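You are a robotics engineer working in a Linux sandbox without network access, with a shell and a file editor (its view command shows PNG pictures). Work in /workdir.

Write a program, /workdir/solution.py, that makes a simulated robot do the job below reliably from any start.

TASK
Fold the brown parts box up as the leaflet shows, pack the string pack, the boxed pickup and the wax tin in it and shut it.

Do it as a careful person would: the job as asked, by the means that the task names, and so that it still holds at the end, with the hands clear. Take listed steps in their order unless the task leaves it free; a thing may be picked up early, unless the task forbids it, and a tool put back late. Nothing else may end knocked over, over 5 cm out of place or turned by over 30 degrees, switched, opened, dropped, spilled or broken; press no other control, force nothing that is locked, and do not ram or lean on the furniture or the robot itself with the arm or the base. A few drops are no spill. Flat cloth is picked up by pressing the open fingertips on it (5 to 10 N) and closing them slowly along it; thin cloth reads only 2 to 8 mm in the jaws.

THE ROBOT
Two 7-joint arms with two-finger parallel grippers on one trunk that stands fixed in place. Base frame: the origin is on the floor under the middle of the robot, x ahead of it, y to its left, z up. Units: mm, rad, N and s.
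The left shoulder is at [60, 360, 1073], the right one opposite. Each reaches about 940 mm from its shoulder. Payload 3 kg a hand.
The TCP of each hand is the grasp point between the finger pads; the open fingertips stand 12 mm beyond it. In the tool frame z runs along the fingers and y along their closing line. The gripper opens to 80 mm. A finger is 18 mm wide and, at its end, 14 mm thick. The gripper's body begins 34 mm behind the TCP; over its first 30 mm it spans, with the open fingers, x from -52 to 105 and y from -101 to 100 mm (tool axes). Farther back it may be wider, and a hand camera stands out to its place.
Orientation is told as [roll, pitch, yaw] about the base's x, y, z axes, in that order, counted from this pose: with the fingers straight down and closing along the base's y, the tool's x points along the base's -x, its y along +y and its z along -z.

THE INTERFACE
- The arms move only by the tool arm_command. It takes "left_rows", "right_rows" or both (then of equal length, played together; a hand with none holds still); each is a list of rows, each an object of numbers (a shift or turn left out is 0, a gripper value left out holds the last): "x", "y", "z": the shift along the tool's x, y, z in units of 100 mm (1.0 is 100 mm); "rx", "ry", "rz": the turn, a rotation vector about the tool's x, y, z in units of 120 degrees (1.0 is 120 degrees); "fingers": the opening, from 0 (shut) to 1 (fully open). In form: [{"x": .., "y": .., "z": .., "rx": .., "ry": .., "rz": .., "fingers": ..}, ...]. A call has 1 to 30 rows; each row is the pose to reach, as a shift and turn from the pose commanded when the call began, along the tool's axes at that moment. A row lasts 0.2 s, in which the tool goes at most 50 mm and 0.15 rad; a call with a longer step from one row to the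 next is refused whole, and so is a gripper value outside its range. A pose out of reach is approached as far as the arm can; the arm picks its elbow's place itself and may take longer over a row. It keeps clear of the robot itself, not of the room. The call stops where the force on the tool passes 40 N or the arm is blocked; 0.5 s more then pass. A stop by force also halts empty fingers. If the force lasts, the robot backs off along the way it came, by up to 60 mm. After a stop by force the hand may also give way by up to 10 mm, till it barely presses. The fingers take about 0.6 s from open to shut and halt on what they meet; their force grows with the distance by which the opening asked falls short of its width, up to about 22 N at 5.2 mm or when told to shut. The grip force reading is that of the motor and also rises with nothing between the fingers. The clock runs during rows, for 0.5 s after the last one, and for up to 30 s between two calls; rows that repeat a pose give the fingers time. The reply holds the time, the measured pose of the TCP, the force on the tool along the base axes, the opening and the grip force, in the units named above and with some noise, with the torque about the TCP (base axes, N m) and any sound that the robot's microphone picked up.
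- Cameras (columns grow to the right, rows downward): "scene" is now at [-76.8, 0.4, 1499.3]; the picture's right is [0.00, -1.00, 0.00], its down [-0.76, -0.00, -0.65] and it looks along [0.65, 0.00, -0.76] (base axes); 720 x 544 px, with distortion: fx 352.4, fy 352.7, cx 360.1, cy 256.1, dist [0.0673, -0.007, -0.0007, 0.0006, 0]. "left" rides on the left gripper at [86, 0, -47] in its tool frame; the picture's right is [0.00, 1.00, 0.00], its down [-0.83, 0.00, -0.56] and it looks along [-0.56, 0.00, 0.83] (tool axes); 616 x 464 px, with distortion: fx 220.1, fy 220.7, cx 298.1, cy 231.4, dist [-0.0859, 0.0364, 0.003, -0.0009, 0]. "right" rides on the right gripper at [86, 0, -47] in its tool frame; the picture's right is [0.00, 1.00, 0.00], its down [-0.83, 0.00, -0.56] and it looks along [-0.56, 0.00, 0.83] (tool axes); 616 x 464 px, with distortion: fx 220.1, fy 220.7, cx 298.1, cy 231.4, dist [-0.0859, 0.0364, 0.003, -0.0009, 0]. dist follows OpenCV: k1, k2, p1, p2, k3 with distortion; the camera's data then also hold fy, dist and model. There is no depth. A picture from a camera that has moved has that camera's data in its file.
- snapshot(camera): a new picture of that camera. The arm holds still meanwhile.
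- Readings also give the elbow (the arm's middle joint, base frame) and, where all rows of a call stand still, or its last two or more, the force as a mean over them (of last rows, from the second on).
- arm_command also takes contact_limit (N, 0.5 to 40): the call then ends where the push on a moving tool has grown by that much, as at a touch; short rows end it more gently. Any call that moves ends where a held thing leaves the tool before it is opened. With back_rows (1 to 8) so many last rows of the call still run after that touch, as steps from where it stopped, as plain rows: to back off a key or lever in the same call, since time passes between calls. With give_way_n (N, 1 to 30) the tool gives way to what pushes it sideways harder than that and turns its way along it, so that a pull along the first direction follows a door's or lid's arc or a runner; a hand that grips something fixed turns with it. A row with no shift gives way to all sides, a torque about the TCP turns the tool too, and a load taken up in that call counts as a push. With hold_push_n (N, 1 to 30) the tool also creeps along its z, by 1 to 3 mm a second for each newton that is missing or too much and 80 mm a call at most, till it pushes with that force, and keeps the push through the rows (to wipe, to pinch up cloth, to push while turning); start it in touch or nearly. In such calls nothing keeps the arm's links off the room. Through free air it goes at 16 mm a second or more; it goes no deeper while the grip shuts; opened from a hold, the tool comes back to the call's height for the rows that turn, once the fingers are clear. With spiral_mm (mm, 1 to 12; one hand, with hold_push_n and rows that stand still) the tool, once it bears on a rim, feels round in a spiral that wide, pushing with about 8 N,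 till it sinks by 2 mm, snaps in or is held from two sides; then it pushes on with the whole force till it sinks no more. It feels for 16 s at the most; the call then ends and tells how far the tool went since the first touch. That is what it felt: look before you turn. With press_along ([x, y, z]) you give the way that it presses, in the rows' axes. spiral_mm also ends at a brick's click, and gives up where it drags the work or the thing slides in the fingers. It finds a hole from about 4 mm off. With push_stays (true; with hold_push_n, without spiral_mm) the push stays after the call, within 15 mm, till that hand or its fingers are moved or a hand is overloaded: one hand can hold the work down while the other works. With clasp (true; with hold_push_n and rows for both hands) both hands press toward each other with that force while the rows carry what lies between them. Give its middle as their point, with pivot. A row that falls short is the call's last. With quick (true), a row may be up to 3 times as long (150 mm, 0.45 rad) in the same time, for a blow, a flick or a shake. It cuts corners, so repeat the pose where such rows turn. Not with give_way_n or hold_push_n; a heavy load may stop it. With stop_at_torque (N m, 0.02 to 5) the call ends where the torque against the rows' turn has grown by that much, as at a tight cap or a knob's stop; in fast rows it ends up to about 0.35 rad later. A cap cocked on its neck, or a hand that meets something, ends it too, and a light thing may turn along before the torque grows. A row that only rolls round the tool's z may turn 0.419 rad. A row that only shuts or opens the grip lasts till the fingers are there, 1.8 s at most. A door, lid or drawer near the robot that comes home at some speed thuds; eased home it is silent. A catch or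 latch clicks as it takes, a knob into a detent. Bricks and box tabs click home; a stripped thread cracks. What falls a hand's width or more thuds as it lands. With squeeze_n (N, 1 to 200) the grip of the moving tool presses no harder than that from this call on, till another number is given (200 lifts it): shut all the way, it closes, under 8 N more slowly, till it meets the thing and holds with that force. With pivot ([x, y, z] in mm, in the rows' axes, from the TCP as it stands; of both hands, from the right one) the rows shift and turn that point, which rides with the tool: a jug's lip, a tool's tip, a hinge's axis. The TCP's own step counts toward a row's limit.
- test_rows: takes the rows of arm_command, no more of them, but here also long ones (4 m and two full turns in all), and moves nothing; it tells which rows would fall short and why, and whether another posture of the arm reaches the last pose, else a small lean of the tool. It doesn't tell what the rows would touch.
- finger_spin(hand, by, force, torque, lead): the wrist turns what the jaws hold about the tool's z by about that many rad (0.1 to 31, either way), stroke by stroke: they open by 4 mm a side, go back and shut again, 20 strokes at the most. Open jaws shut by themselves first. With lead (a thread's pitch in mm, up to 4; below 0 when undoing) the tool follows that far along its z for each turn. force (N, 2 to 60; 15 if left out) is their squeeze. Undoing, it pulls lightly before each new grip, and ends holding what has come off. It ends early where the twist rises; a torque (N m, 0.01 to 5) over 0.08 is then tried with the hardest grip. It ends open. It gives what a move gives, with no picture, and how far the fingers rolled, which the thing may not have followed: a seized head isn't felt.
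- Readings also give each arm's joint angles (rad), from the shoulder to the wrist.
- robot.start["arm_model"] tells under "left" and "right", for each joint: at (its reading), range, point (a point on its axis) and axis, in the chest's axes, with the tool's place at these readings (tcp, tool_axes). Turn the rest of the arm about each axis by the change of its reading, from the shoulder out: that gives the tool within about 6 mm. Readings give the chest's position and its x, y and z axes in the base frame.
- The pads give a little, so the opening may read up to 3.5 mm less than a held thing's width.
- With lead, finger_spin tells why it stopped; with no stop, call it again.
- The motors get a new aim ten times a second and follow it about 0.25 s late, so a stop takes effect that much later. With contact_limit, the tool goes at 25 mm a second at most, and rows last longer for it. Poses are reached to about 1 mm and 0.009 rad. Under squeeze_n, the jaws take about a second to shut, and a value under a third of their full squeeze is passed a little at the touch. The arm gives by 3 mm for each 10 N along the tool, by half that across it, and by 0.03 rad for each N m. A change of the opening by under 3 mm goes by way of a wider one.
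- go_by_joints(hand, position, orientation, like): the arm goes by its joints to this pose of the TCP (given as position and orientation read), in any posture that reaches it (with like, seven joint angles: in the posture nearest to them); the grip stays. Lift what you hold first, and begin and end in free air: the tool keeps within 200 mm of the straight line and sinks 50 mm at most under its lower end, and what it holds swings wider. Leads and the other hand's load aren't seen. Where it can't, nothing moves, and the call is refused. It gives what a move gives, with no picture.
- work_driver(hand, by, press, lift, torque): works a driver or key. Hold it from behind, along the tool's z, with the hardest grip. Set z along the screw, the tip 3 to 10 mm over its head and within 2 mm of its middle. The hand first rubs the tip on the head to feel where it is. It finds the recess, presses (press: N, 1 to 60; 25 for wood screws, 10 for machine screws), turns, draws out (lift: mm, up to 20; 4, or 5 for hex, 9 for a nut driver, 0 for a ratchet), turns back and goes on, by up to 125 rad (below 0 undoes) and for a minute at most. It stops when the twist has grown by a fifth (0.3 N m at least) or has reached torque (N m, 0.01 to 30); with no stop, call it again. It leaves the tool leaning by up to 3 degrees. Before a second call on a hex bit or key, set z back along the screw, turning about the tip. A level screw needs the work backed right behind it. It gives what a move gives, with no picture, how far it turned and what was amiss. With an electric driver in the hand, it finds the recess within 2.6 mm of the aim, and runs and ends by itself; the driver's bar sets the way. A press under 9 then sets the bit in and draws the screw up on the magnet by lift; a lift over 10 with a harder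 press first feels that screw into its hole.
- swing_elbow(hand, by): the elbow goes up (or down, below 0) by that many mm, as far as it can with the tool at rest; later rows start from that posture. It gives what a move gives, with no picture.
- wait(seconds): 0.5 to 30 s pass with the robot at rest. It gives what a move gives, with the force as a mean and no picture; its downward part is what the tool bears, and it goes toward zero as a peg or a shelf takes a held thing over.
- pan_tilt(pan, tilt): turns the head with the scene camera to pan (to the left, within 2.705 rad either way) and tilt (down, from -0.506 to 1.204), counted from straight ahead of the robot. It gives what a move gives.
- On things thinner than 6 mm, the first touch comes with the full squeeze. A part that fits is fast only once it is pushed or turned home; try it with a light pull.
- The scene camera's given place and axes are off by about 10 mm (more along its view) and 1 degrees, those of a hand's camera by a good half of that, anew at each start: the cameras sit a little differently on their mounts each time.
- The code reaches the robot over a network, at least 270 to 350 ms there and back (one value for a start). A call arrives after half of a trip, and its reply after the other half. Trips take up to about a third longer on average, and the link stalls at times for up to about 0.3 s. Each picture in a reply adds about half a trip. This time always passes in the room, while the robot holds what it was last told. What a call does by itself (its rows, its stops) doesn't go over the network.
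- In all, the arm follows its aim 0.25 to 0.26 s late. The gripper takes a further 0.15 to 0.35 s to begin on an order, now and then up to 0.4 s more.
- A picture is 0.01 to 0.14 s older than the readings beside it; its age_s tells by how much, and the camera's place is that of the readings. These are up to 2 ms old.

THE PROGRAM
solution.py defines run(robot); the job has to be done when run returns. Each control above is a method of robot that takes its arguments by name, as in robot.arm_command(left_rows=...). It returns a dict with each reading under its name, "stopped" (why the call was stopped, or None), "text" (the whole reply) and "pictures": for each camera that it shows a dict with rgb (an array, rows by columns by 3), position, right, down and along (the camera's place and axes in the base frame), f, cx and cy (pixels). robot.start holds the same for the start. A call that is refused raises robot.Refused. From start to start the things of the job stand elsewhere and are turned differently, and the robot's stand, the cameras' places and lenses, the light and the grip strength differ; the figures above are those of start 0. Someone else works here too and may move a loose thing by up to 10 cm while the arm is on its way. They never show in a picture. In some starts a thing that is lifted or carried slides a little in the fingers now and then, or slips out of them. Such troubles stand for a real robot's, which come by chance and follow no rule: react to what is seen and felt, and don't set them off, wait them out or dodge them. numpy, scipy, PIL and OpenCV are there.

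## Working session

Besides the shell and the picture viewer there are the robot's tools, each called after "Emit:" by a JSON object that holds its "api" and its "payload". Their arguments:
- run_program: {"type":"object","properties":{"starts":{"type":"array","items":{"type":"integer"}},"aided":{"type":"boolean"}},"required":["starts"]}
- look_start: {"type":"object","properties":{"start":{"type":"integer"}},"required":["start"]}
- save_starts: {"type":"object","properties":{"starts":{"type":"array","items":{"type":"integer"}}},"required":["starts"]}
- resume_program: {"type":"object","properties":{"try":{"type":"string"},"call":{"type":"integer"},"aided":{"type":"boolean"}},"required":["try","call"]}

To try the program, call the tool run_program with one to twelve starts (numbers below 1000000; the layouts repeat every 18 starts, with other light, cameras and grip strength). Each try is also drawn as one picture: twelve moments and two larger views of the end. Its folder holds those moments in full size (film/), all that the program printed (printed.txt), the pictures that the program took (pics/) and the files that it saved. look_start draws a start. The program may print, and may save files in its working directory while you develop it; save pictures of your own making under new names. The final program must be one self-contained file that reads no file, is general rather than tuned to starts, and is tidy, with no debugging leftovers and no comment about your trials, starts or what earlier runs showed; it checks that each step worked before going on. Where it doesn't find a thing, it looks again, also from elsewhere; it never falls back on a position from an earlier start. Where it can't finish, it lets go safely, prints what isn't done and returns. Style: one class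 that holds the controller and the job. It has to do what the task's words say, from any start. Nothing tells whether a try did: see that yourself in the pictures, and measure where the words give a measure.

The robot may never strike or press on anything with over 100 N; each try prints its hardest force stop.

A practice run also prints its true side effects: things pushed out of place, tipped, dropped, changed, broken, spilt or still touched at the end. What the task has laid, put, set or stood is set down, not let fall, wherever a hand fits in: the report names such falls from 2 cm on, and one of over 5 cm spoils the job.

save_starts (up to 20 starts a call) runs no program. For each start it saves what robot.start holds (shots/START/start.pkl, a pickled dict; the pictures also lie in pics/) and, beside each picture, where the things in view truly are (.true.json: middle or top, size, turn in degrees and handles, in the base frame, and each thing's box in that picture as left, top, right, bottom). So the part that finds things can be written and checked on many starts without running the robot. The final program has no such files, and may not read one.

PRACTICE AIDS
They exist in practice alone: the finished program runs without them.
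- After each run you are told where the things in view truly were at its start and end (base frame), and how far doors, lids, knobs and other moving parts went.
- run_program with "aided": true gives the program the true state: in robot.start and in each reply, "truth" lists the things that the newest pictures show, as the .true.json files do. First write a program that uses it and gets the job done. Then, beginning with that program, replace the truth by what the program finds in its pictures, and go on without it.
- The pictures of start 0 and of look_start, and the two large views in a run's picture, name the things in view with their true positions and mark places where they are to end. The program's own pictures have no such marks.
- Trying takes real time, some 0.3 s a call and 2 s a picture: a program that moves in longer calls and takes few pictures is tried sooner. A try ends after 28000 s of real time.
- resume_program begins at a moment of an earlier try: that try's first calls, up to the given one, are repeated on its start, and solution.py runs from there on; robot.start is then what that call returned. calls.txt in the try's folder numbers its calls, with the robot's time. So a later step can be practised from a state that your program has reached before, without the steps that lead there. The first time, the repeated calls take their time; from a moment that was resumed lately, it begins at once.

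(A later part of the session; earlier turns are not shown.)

```bash
cd /workdir && ls && ls src dev && wc -l src/* dev/*.py
```

```text
dev
pics
runs
shots
solution.py
src
start0
dev:
base0.py
base1.py
cal.py
cal2.py
cam.py
col.py
ev2.py
ev3.py
exp.py
mk.py
mk.sh
model.py
mont.py
off.py
t1.py
top.py
wrap.py

src:
p0_head.py
p1_motion.py
p2_vision.py
p3_fold.py
p9_job.py
  107 src/p0_head.py
  197 src/p1_motion.py
  274 src/p2_vision.py
  304 src/p3_fold.py
   27 src/p9_job.py
   75 dev/base0.py
  157 dev/base1.py
   12 dev/cal.py
   27 dev/cal2.py
   11 dev/cam.py
   16 dev/col.py
   38 dev/ev2.py
   15 dev/ev3.py
    3 dev/exp.py
   12 dev/mk.py
   55 dev/model.py
    5 dev/mont.py
   28 dev/off.py
  180 dev/t1.py
   14 dev/top.py
   64 dev/wrap.py
 1621 total
```

```bash
cd /workdir && cat src/p0_head.py src/p1_motion.py
```

```text
"""Folds the brown parts box, packs three things into it and shuts it.

Points are given in the box frame unless said otherwise: origin on the table under the middle of the
box floor, u across the blank (away from the robot), v along it towards the lid, z up; mm and degrees.
A hand's attitude is (yaw, lean towards u, lean towards v); its point is the middle of its fingertips.
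"""
import cv2
import numpy as np
from scipy.spatial.transform import Rotation


def vec(*values):
    return np.array(values, float)


def sin(angle):
    return np.sin(np.radians(angle))


def cos(angle):
    return np.cos(np.radians(angle))


def turn(rotation_vector):
    return cv2.Rodrigues(np.radians(np.asarray(rotation_vector, float)))[0]


def wrap(angle, middle=0.0, period=360.0):
    return (angle - middle + period / 2) % period - period / 2 + middle


def mirrored(half):
    return half + [(-u, v) for u, v in reversed(half)]


UP = vec(0, 0, 1)
ACROSS = vec(1, 0, 0)
ALONG = vec(0, 1, 0)
HANDS = {'left': 1, 'right': -1}
SIDES = {'near': -1, 'far': 1}
FINGERS_DOWN = np.diag([-1.0, 1.0, -1.0])
TIP = 12.4            # fingertips beyond the TCP
FINGER_WIDE = 8.5     # half the width of a fingertip
FINGER_THICK = 13.5
CARD = 3.0
BENCH_HEIGHT = 740.0  # first guess, refined by sight and touch
CELL = 2.5            # grid of the table maps
FIXED = {('box', key): 1e-3 for key in ('x', 'y', 'yaw')}

# Panel: parent, direction from its crease to its free edge, place of the crease that way, flat outline.
PANELS = {
    'floor': (None, None, None, mirrored([(81.5, -71.7), (81.5, 71.8)])),
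    'front wall': ('floor', -ALONG, 71.7, mirrored([(83, -71.7), (83, -120.5)])),
    'wall top': ('front wall', -ALONG, 120.5, mirrored([(83, -120.5), (83, -127.4)])),
    'inner wall': ('wall top', -ALONG, 127.4, mirrored([(79, -127.4), (76, -174)])),
    'back wall': ('floor', ALONG, 71.8, mirrored([(83, 71.8), (83, 120.7)])),
    'lid': ('back wall', ALONG, 120.7, mirrored([(78.5, 120.7), (78.5, 253.5)])),
    'flap': ('lid', ALONG, 253.5, mirrored([(73, 253.5), (60.5, 294)])),
}
for _side, _sign in SIDES.items():
    for _name, _parent, _way, _crease, _outline in (
            ('side', 'floor', _sign * ACROSS, 81.5, [(81.5, -68.3), (131, -68.3), (131, 68.3), (81.5, 68.3)]),
            ('front ear', _side + ' side', -ALONG, 68.3, [(84.5, -68.3), (84.5, -127.5), (119, -127.5), (129, -107), (129, -68.3)]),
            ('back ear', _side + ' side', ALONG, 68.3, [(84.5, 68.3), (84.5, 125.5), (119, 125.5), (129, 105), (129, 68.3)]),
            ('wing', 'lid', _sign * ACROSS, 77, [(77, 126), (88, 130), (103, 145), (118, 172), (118, 232), (77, 247)]),
            ('tab', 'inner wall', -ALONG, 174, [(26, -174), (28, -177), (61, -177), (63, -174)])):
        PANELS[f'{_side} {_name}'] = (_parent, _way, _crease, [(_sign * u, v) for u, v in _outline])

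# Item: length, width, height.
ITEMS = {'string pack': (92, 54, 17), 'boxed pickup': (80, 46, 21), 'wax tin': (50, 50, 19)}


def tool_axes(attitude):
    yaw, towards_u, towards_v = attitude
    return turn([-towards_v, towards_u, 0]) @ turn(yaw * UP) @ FINGERS_DOWN


def attitude_of(axes, hand):
    back = -axes[:, 2]
    level = max(np.hypot(*back[:2]), 1e-9)
    lean = np.degrees(np.arctan2(level, back[2])) * back[:2] / level
    upright = turn([-lean[1], lean[0], 0]).T @ axes @ FINGERS_DOWN
    return vec(wrap(np.degrees(np.arctan2(upright[1, 0], upright[0, 0])), -60 * HANDS[hand]), *lean)


def corner(attitude, way, opening=0):
    """Offset from the middle of the fingertips to their part that lies farthest along `way`."""
    x, y, _ = tool_axes(attitude).T
    return (x * FINGER_WIDE * np.clip(20 * x @ way, -1, 1)
            + y * (FINGER_THICK + opening / 2) * np.clip(20 * y @ way, -1, 1))


class BoxPacker:
    def __init__(self, robot):
        self.robot = robot
        self.arms = robot.start['arm_model']
        self.reply = robot.start
        self.clicks = 0
        self.aim = {}
        self.bench_colour = {}
        self.state = {'table': BENCH_HEIGHT, 'edge bias': 0.0}
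        self.state.update({panel: 0.0 for panel in PANELS})
        self.state.update({(camera, i): 0.0 for camera in (*HANDS, 'scene') for i in range(6)})
        self.state.update({(thing, key): 0.0 for thing in ('box', *ITEMS) for key in ('x', 'y', 'z', 'yaw')})
        for hand in HANDS:
            self.sync(hand)

    # ---------------------------------------------------------------- frames and readings

    def frame(self, thing='box', state=None):
        """Origin and axes of a thing in the base frame."""
        state = state or self.state
        origin = vec(state[thing, 'x'], state[thing, 'y'], state['table'] + state[thing, 'z'])
        return origin, turn(state[thing, 'yaw'] * UP)

    def to_box(self, base_point):
        origin, axes = self.frame()
        return axes.T @ (base_point - origin)

    def pose(self, point, attitude):
        """TCP position and axes in the base frame."""
        origin, axes = self.frame()
        tool = axes @ tool_axes(attitude)
        return origin + axes @ point - TIP * tool[:, 2], tool

    def measured(self, hand):
        axes = Rotation.from_euler('xyz', self.reply[hand + '_orientation']).as_matrix() @ FINGERS_DOWN
        return vec(*self.reply[hand + '_position']), axes

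    def tip(self, hand):
        position, axes = self.measured(hand)
        return self.to_box(position + TIP * axes[:, 2])

    def aimed_tip(self, hand):
        position, axes = self.aim[hand]
        return self.to_box(position + TIP * axes[:, 2])

    def attitude(self, hand):
        return attitude_of(self.frame()[1].T @ self.aim[hand][1], hand)

    def force(self, hand):
        return self.frame()[1].T @ self.reply[hand + '_contact_force']

    def opening(self, hand):
        return self.reply[hand + '_grip_width']

    def sync(self, hand):
        """Takes the aim from the readings, allowing for what the arm gives under load."""
        position, axes = self.measured(hand)
        load = axes.T @ self.reply[hand + '_contact_force']
        self.aim[hand] = position - axes @ (load * [0.15, 0.15, 0.3]), axes

    # ---------------------------------------------------------------- arm model

    def forward(self, hand, joints):
        arm = self.arms[hand]
        rotation, shift = np.array(self.reply['chest axes']).T, vec(*self.reply['chest position'])
        points, axes = [], []
        for axis, point, change in zip(np.array(arm['axis']), np.array(arm['point']), joints - arm['at']):
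            points.append(rotation @ point + shift)
            axes.append(rotation @ axis)
            joint = turn(np.degrees(change) * axis)
            shift = shift + rotation @ (point - joint @ point)
            rotation = rotation @ joint
        position = rotation @ arm['tcp'] + shift
        jacobian = np.r_[np.cross(axes, position - points).T / 300, np.transpose(axes)]
        return position, rotation @ np.transpose(arm['tool_axes']), jacobian

    def inverse(self, hand, position, axes, elbow=0.4):
        """Joint angles for a pose with the elbow held outwards, and whether they reach it with ease."""
        joints = vec(0, 0.3, elbow, 2.1, 0, 0.8, 0)
        begin, begin_axes, _ = self.forward(hand, joints)
        first, last = attitude_of(begin_axes, hand), attitude_of(axes, hand)
        for part in np.minimum(np.arange(20) / 10, 1):
            now, now_axes, jacobian = self.forward(hand, joints)
            jacobian[:, 2] = 0
            twist = Rotation.from_matrix(tool_axes(first + (last - first) * part) @ now_axes.T).as_rotvec()
            error = np.r_[(begin + (position - begin) * part - now) / 300, twist]
            joints += jacobian.T @ np.linalg.solve(jacobian @ jacobian.T + 1e-3 * np.eye(6), error)
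        low, high = np.transpose(self.arms[hand]['range'])
        room = np.minimum(joints - low, high - joints).min()
        return joints, np.linalg.norm(error) < 0.005 and room > 0.05 and joints[3] > 0.7

    def settle_elbow(self, hand, elbow):
        position, axes = self.aim[hand]
        joints, fine = self.inverse(hand, position, axes, elbow)
        if not fine or np.abs(joints - self.reply[hand + '_joint angles']).max() < 0.3:
            return
        orientation = Rotation.from_matrix(axes @ FINGERS_DOWN).as_euler('xyz')
        try:
            self.reply = self.robot.go_by_joints(hand=hand, position=position.tolist(),
                                                 orientation=orientation.tolist(), like=joints.tolist())
        except self.robot.Refused:
            return
        if self.reply['stopped']:
            self.sync(hand)
            raise RuntimeError(self.reply['stopped'])

    # ---------------------------------------------------------------- moves

    def play(self, plan, **options):
        """Sends {hand: [(position, axes, opening), ...]}. Returns whether a touch ended it early."""
        press = options.pop('press_along', None)
        while any(plan.values()):
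            rows = {hand: self.rows(hand, poses[:30]) for hand, poses in plan.items()}
            count = min(map(len, rows.values()))
            lead = next(iter(plan))
            if press is not None:
                options['press_along'] = (self.aim[lead][1].T @ self.frame()[1] @ press).tolist()
            self.reply = self.robot.arm_command(**{f'{hand}_rows': rows[hand][:count] for hand in plan}, **options)
            stopped, text = self.reply['stopped'] or '', self.reply['text']
            self.clicks += sum(line.count('click') for line in text.splitlines() if 'heard' in line)
            short = 'out of reach' in text
            for hand, poses in plan.items():
                self.aim[hand] = poses[count - 1][:2]
                if stopped or short or 'hold_push_n' in options or 'give_way_n' in options:
                    self.sync(hand)
            if 'held thing left' in stopped:
                gaps = [np.linalg.norm(pose[0] - self.aim[lead][0]) for pose in plan[lead][:count]]
                count = int(np.argmin(gaps))
            elif 'changed by as much' in stopped:
                return True
            elif stopped or short:
                raise RuntimeError(stopped or 'a pose is out of reach')
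            plan = {hand: poses[count:] for hand, poses in plan.items()}
        return False

    def rows(self, hand, poses):
        start, start_axes = self.aim[hand]
        rows = []
        for position, axes, opening in poses:
            twist = Rotation.from_matrix(start_axes.T @ axes).as_rotvec(degrees=True)
            if np.linalg.norm(twist) > 115:
                break
            values = np.r_[start_axes.T @ (position - start) / 100, twist / 120]
            rows.append(dict(zip(('x', 'y', 'z', 'rx', 'ry', 'rz'), values.tolist())))
            if opening is not None:
                rows[-1]['fingers'] = float(np.clip(opening / 80, 0, 1))
        return rows

    def move(self, hand, *waypoints, grip=None, step=45, rest=0, **options):
        """Moves through waypoints: each a point or (point, attitude) or (point, attitude, opening)."""
        point, attitude, poses = self.aimed_tip(hand), self.attitude(hand), []
        for waypoint in waypoints:
            waypoint = waypoint if isinstance(waypoint, tuple) else (waypoint,)
            shift = waypoint[0] - point
            swing = waypoint[1] - attitude if len(waypoint) > 1 else 0 * attitude
            new_grip = waypoint[2] if len(waypoint) > 2 else grip
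            grip = new_grip if grip is None else grip
            angle = abs(swing[0]) + np.linalg.norm(swing[1:])
            count = max(1, int(np.ceil(max(np.linalg.norm(shift) / step, angle / 8))))
            for part in np.arange(1, count + 1) / count:
                opening = None if grip is None else grip + (new_grip - grip) * part
                poses.append((*self.pose(point + shift * part, attitude + swing * part), opening))
            point, attitude, grip = point + shift, attitude + swing, new_grip
        return self.play({hand: poses + poses[-1:] * rest}, **options)

    def shift(self, hand, by, **options):
        return self.move(hand, self.aimed_tip(hand) + by, **options)

    def stay(self, hand, rows, **options):
        return self.shift(hand, 0 * UP, rest=rows, **options)

    def move_exactly(self, hand, point, attitude=None, **options):
        """Moves, then takes out the error that the arm was left with."""
        attitude = self.attitude(hand) if attitude is None else attitude
        if self.move(hand, (point, attitude), rest=1, **options):
            raise RuntimeError('something is in the way')
        self.aim[hand] = self.measured(hand)
        self.move(hand, (point, attitude), rest=1)

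    def hover(self, hand, point, attitude, height=110, grip=0, elbow=0.4):
        """Goes up, then across to above a point."""
        rise = height - self.aimed_tip(hand)[2]
        if rise > 2:
            self.shift(hand, rise * UP)
        self.move(hand, (vec(point[0], point[1], height), attitude), grip=grip)
        self.settle_elbow(hand, elbow)

    def reach(self, hand, point, attitude, **options):
        """Goes over a point and feels its way down to it."""
        self.hover(hand, point, attitude, **options)
        self.move_exactly(hand, point, contact_limit=8, step=5)

    def park(self, hand, yaw=None, height=200, grip=0):
        """Takes a hand out to its own side, where it can turn freely."""
        spot = self.to_box(vec(450, 400 * HANDS[hand], 0))
        self.shift(hand, max(0, height - 80 - self.aimed_tip(hand)[2]) * UP)
        spot[2] = height
        halfway = (spot + self.aimed_tip(hand)) / 2
        self.move(hand, halfway, (spot, (self.attitude(hand)[0] if yaw is None else yaw, 0, 0)), grip=grip)
        self.settle_elbow(hand, 0.4)

    def touch(self, hand, lowest, force=3):
        """Lowers the hand till it meets something, and tells where."""
        point = self.aimed_tip(hand)
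        if not self.move(hand, vec(point[0], point[1], lowest), contact_limit=force, step=2):
            raise RuntimeError('nothing was felt under the fingers')
        return self.tip(hand)

    def let_go(self, hand):
        self.sync(hand)
        self.shift(hand, 15 * UP, step=5)
```

```bash
cd /workdir && cat src/p2_vision.py
```

```text
    # ---------------------------------------------------------------- seeing

    def solids(self, thing, state):
        """Corners (base frame) of the convex solids that make up the box or an item."""
        origin, axes = self.frame(thing, state)
        if thing in ITEMS:
            length, width, height = ITEMS[thing]
            ring = [(-1, -1), (1, -1), (1, 1), (-1, 1)]
            if length == width:
                ring = [(cos(a), sin(a)) for a in range(0, 360, 20)]
            return [vec(*[(a * length / 2, b * width / 2, z) for a, b in ring for z in (0, height)]) @ axes.T + origin]
        placed, solids = {}, []
        for name, (parent, way, crease, outline) in PANELS.items():
            if parent:
                origin, axes = placed[parent]
                hinge = way * crease + UP * CARD / 2
                fold = turn(vec(way[1], -way[0], 0) * state[name])
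                origin, axes = origin + axes @ (hinge - fold @ hinge), axes @ fold
            placed[name] = origin, axes
            solids.append(vec(*[(u, v, z) for u, v in outline for z in (0, CARD)]) @ axes.T + origin)
        return solids

    def camera(self, view, state):
        """Place and axes of a picture's camera, corrected for how it sits on its mount."""
        error = vec(*[state[view['camera'], i] for i in range(6)])
        axes = np.transpose([view['right'], view['down'], view['along']])
        return view['position'] + axes @ error[:3], axes @ turn(error[3:])

    def on_table(self, eye, points, state):
        """Where the lines of sight through points meet the table's plane."""
        rays = points - eye
        return eye + rays * (state['table'] - eye[2]) / np.minimum(rays[..., 2:], -1e-3)

    def pixels(self, view, points):
        eye, axes = self.camera(view, self.state)
        rays = (points - eye) @ axes
        x, y = (rays[..., i] / np.maximum(rays[..., 2], 1e-3) for i in (0, 1))
        k1, k2, p1, p2, k3 = view.get('dist', np.zeros(5))
        r2 = np.minimum(x * x + y * y, 4)
        radial = 1 + r2 * (k1 + r2 * (k2 + r2 * k3))
        column = view['cx'] + view['f'] * (x * radial + 2 * p1 * x * y + p2 * (r2 + 2 * x * x))
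        row = view['cy'] + view.get('fy', view['f']) * (y * radial + p1 * (r2 + 2 * y * y) + 2 * p2 * x * y)
        return np.where(r2[..., None] < 4, np.stack([column, row], -1), -99).astype(np.float32)

    def sample(self, view, image, points):
        """Values of an image at a 2D array of base-frame points; NaN outside the picture."""
        return cv2.remap(image.astype(np.float32), self.pixels(view, points), None, cv2.INTER_LINEAR,
                         borderValue=(np.nan,) * 4)

    def grid(self, middle, reach):
        steps = np.arange(-reach, reach + 1, CELL)
        x, y = np.meshgrid(middle[0] + steps, middle[1] + steps)
        return np.stack([x, y, np.full_like(x, self.state['table'])], -1)

    def picture(self, camera):
        view = dict(self.robot.snapshot(camera=camera)['pictures'][camera], camera=camera)
        red, green, blue = np.moveaxis(np.log(view['rgb'].astype(np.float32) + 6), -1, 0)
        view['colour'] = np.stack([red - green, green - blue, (red + green + blue) / 3], -1)
        if camera not in self.bench_colour:
            middle = self.frame()[0] if camera in HANDS else vec(620, 100)
            seen = self.sample(view, view['colour'], self.grid(middle, 330)[::3, ::3]).reshape(-1, 3)
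            seen = seen[np.isfinite(seen[:, 0])]
            hue = seen[:, 0] + seen[:, 1]
            colour = np.median(seen[hue < np.percentile(hue, 93) - 0.25], 0)
            self.bench_colour[camera] = np.median(seen[np.abs(seen - colour)[:, :2].max(1) < 0.06], 0) * [1, 1, 0]
        view['colour'] -= self.bench_colour[camera]
        return view

    def likeness(self, view, thing):
        """How much each pixel has the colour of a thing, from 0 to 1."""
        if thing not in view:
            red, yellow, light = np.moveaxis(view['colour'], -1, 0)
            if thing == 'box':
                value = np.minimum((red + yellow - 0.21) / 0.2, (0.42 - red) / 0.1)
                value = np.minimum(value, (red + 0.02) / 0.1)
            elif thing == 'string pack':
                value = (red - 0.42) / 0.16
            elif thing == 'wax tin':
                value = (-red - 0.22) / 0.2
            else:
                around = cv2.morphologyEx(cv2.blur(light, (5, 5)), cv2.MORPH_CLOSE, np.ones((151, 151), np.uint8))
                value = np.minimum((around - light - 0.6) / 0.4, (0.22 - np.abs(red + yellow)) / 0.2)
                value = np.minimum(value, (red + 0.2) / 0.1)
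            view[thing] = np.clip(value + 0.5, 0, 1)
        return view[thing]

    def cover(self, thing, view, state, grid):
        """The cells of a table map that a thing hides from a camera."""
        eye = self.camera(view, state)[0]
        mask = np.zeros(grid.shape[:2], np.uint8)
        for solid in self.solids(thing, state):
            cells = (self.on_table(eye, solid, state) - grid[0, 0])[:, :2] / CELL
            cv2.fillConvexPoly(mask, cv2.convexHull((16 * cells.clip(-999, 999)).astype(np.int32)), 1, shift=4)
        return mask

    def evidence(self, thing, view, grid):
        return np.nan_to_num(2 * self.sample(view, self.likeness(view, thing), grid) - 1)

    def search(self, thing, view, middle, reach, yaws):
        """Puts a thing where its colour fills its outline best, within reach of a base-frame point."""
        size = 400 if thing == 'box' else 90
        grid, patch = self.grid(middle, reach + size), self.grid(middle, size)
        evidence = self.evidence(thing, view, grid)
        best = (-np.inf,)
        for yaw in yaws:
            place = {(thing, 'x'): middle[0], (thing, 'y'): middle[1], (thing, 'yaw'): yaw}
            inside = self.cover(thing, view, {**self.state, **place}, patch)
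            rim = cv2.dilate(inside, np.ones((11, 11), np.uint8)) - inside
            template = (inside / inside.sum() - rim / rim.sum()).astype(np.float32)
            _, score, _, cell = cv2.minMaxLoc(cv2.matchTemplate(evidence, template, cv2.TM_CCORR))
            best = max(best, (score / 2, *(middle[:2] + CELL * vec(*cell) - reach), yaw))
        self.state.update(zip([(thing, 'x'), (thing, 'y'), (thing, 'yaw')], best[1:]))
        return best[0]

    def scan(self, view, panels):
        """Tries each named crease through its range, so that a fold that failed is noticed."""
        grid = self.grid(self.frame()[0], 400)
        evidence = self.evidence('box', view, grid)
        for panel in panels:
            expected = self.state[panel]
            angles = np.r_[expected, np.arange(0, 120, 6)]
            scores = [(evidence * self.cover('box', view, {**self.state, panel: a}, grid)).sum() for a in angles]
            self.state[panel] = angles[np.argmax(scores - 0.8 * np.abs(angles - expected))]

    def edges(self, thing, view, span):
        """Pairs points on a thing's expected outline with where its colour ends, up to span pixels away."""
        eye, axes = self.camera(view, self.state)
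        solids = self.solids(thing, self.state)
        flat = self.on_table(eye, np.concatenate(solids), self.state)
        ends, parts, hulls, first = [], [], [], 0
        for solid in solids:
            corners = flat[first:first + len(solid), :2].astype(np.float32)
            hull = first + cv2.convexHull(corners, returnPoints=False)[:, 0]
            hulls.append(np.c_[hull, np.roll(hull, -1)])
            first += len(solid)
            for pair in hulls[-1]:
                count = int(min(np.linalg.norm(flat[pair[0]] - flat[pair[1]]) / 4, 60))
                ends += [pair] * count
                parts += list((np.arange(count) + 0.5) / max(count, 1))

        def outward(pairs):
            normal = np.cross(flat[pairs[:, 1]] - flat[pairs[:, 0]], UP)
            return normal / np.maximum(np.linalg.norm(normal, axis=1, keepdims=True), 1e-9)

        ends, parts = np.array(ends), np.array(parts)[:, None]
        points, normals = flat[ends[:, 0]] * (1 - parts) + flat[ends[:, 1]] * parts, outward(ends)
        at, beside, onward = (self.pixels(view, points + d) for d in (0, normals, np.cross(UP, normals)))
        (ax, ay), (bx, by) = (beside - at).T, (onward - at).T
        scale = np.maximum(np.abs(ax * by - ay * bx) / np.maximum(np.hypot(bx, by), 1e-6), 0.05)
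        keep = np.ones(len(points), bool)
        for gap in (0.2, 1.5, 3):
            probes = points + normals * gap / scale[:, None]
            for hull in hulls:
                keep &= (((probes[:, None] - flat[hull[:, 0]]) * outward(hull)).sum(-1) > 0).any(1)
        offsets = np.arange(-span - 2.75, span + 3, 0.5)
        lines = points[:, None] + (normals / scale[:, None])[:, None] * offsets[:, None]
        profile = self.sample(view, self.likeness(view, thing), lines)
        keep &= np.isfinite(profile).all(1)
        sums = np.lib.stride_tricks.sliding_window_view(np.nan_to_num(profile), 6, axis=1).sum(-1)
        within, beyond = sums[:, :-6], sums[:, 6:]
        middles = offsets[6:-5] - 0.25
        pick = np.arange(len(points)), np.argmax(within - beyond - 0.05 * np.abs(middles), 1)
        found = keep & ((within - beyond)[pick] > 3.5)
        offset = middles[pick[1]] + ((within + beyond)[pick] - 6) / 2
        rays = (points + normals * (offset / scale)[:, None] - eye) @ axes
        return dict(view=view, ends=ends[found], parts=parts[found], rays=rays[found],
                    normals=(normals * scale[:, None])[found], expected=keep.sum())

    def misfit(self, thing, matches, state):
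        """Distances in pixels between matched outline points and the edges that were seen."""
        corners = np.concatenate(self.solids(thing, state))
        errors = []
        for match in matches:
            eye, axes = self.camera(match['view'], state)
            ends = self.on_table(eye, corners, state)[match['ends']]
            model = ends[:, 0] * (1 - match['parts']) + ends[:, 1] * match['parts']
            seen = self.on_table(eye, eye + match['rays'] @ axes.T, state)
            errors.append(((seen - model) * match['normals']).sum(1) - state['edge bias'])
        return np.concatenate(errors)

    def fit(self, thing, views, freedom, spans=(9, 6, 4, 3)):
        """Adjusts a thing's place, and the values in {key: spread}, till its outline lies on the edges seen.

        Returns the share of the outline that was found in its place.
        """
        freedom = {(thing, 'x'): 15, (thing, 'y'): 15, (thing, 'yaw'): 6, 'edge bias': 0.3, **freedom}
        keys, spread = list(freedom), vec(*freedom.values())
        self.state['edge bias'] = 0.0
        prior, change = vec(*[self.state[key] for key in keys]), np.zeros(len(keys))
        for span in spans:
            matches = [self.edges(thing, view, span) for view in views]
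            error = self.misfit(thing, matches, self.state)
            if len(error) < 10:
                return 0.0
            slopes = np.transpose([self.misfit(thing, matches, {**self.state, key: self.state[key] + size / 100})
                                   - error for key, size in freedom.items()]) * 100
            for tolerance in (span / 2, span / 3, span / 5):
                weight = 0.5 / (1 + (error / tolerance) ** 2) ** 2
                step = -np.linalg.solve((slopes.T * weight) @ slopes + np.eye(len(keys)),
                                        (slopes.T * weight) @ error + change)
                change, error = change + step, error + slopes @ step
            self.state.update(zip(keys, prior + spread * change))
        return (np.abs(error) < 1.5).sum() / sum(match['expected'] for match in matches)

    def look(self, hand, expected=None):
        """Finds the box anew with a hand's camera and measures the creases in {panel: expected angle}."""
        view = self.picture(hand)
        before = {**self.state, **(expected or {})}
        results = []
        for moved in (False, True):
            self.state = dict(before)
            if moved:
                self.search('box', view, self.frame()[0], 150, before['box', 'yaw'] + np.arange(-48, 49, 3))
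            self.scan(view, expected or ())
            freedom = {panel: 2 for panel in PANELS if self.state[panel] > 5}
            results.append((self.fit('box', [view], {**freedom, **dict.fromkeys(expected or (), 8)}), self.state))
            if results[-1][0] > 0.55:
                break
        share, self.state = max(results, key=lambda result: result[0])
        if share < 0.3:
            self.state = before
            raise RuntimeError('the box is not seen where it should be')
        return view

    def find_blank(self):
        for pan in (0, 0.4, -0.4):
            self.reply = self.robot.pan_tilt(pan=pan, tilt=0.86)
            self.reply = self.robot.wait(seconds=0.5)
            view = self.picture('scene')
            self.search('box', view, vec(560, 0), 450, np.arange(-180, 180, 4))
            if self.fit('box', [view], {}) > 0.4:
                return view
        raise RuntimeError('the flat blank is not in sight')

    def view_from(self, hand, spot, height, yaw=0, lean=0):
        """A picture from above a base-frame spot, or from as near to it as the arm gets."""
        tool = tool_axes((yaw, lean * cos(yaw), lean * sin(yaw)))
        shoulder = vec(*self.arms[hand]['point'][0][:2], self.state['table'] + height)
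        spot = vec(*spot[:2], shoulder[2])
        for _ in range(15):
            if self.inverse(hand, spot, tool)[1]:
                break
            spot += 0.04 * (shoulder - spot) * np.sign(np.linalg.norm(spot - shoulder) - 500)
        self.hover(hand, self.to_box(spot), attitude_of(self.frame()[1].T @ tool, hand), height, grip=80)
        self.stay(hand, 1)
        return self.picture(hand)

    def survey(self):
        """Finds the flat blank, and from it the table's height and how the cameras sit on their mounts."""
        for hand in HANDS:
            self.park(hand, 0, grip=80)
        self.find_blank()
        views = []
        for hand, side in HANDS.items():
            for offset, height, yaw, lean in (((20, 60 * side), 280, 0, 22), ((0, 50 * side), 170, -85 * side, 0),
                                              ((0, 0), 110, -150 * side, 0), ((-30, 0), 80, 0, 0)):
                origin, axes = self.frame()
                views.append(self.view_from(hand, origin + axes @ (50 * ALONG) + vec(*offset, 0), height, yaw, lean))
                if lean:
                    self.search('box', views[-1], origin, 150, self.state['box', 'yaw'] + np.arange(-48, 49, 2))
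            if hand == 'left':
                self.state['table'] += self.touch(hand, -20)[2] - CARD
                self.let_go(hand)
            self.park(hand, 0)
        mounts = {(hand, i): spread for hand in HANDS for i, spread in enumerate((5, 5, 12, 0.7, 0.7, 0.7))}
        self.fit('box', views, mounts, spans=(18, 14, 10, 6, 4, 3))
        shares = [self.fit('box', [view], FIXED, spans=(3,)) for view in views]
        self.log(f'survey {np.round(shares, 2).tolist()} {self.state["table"]:.2f}')  #DEV
        if min(shares) < 0.45:
            self.state.update(dict.fromkeys(mounts, 0.0))
            raise RuntimeError('the pictures of the blank do not agree')
        head = {('scene', i): spread for i, spread in enumerate((10, 10, 25, 1, 1, 1))}
        self.fit('box', [self.picture('scene')], {**FIXED, **head}, spans=(16, 12, 8, 5, 3))
```

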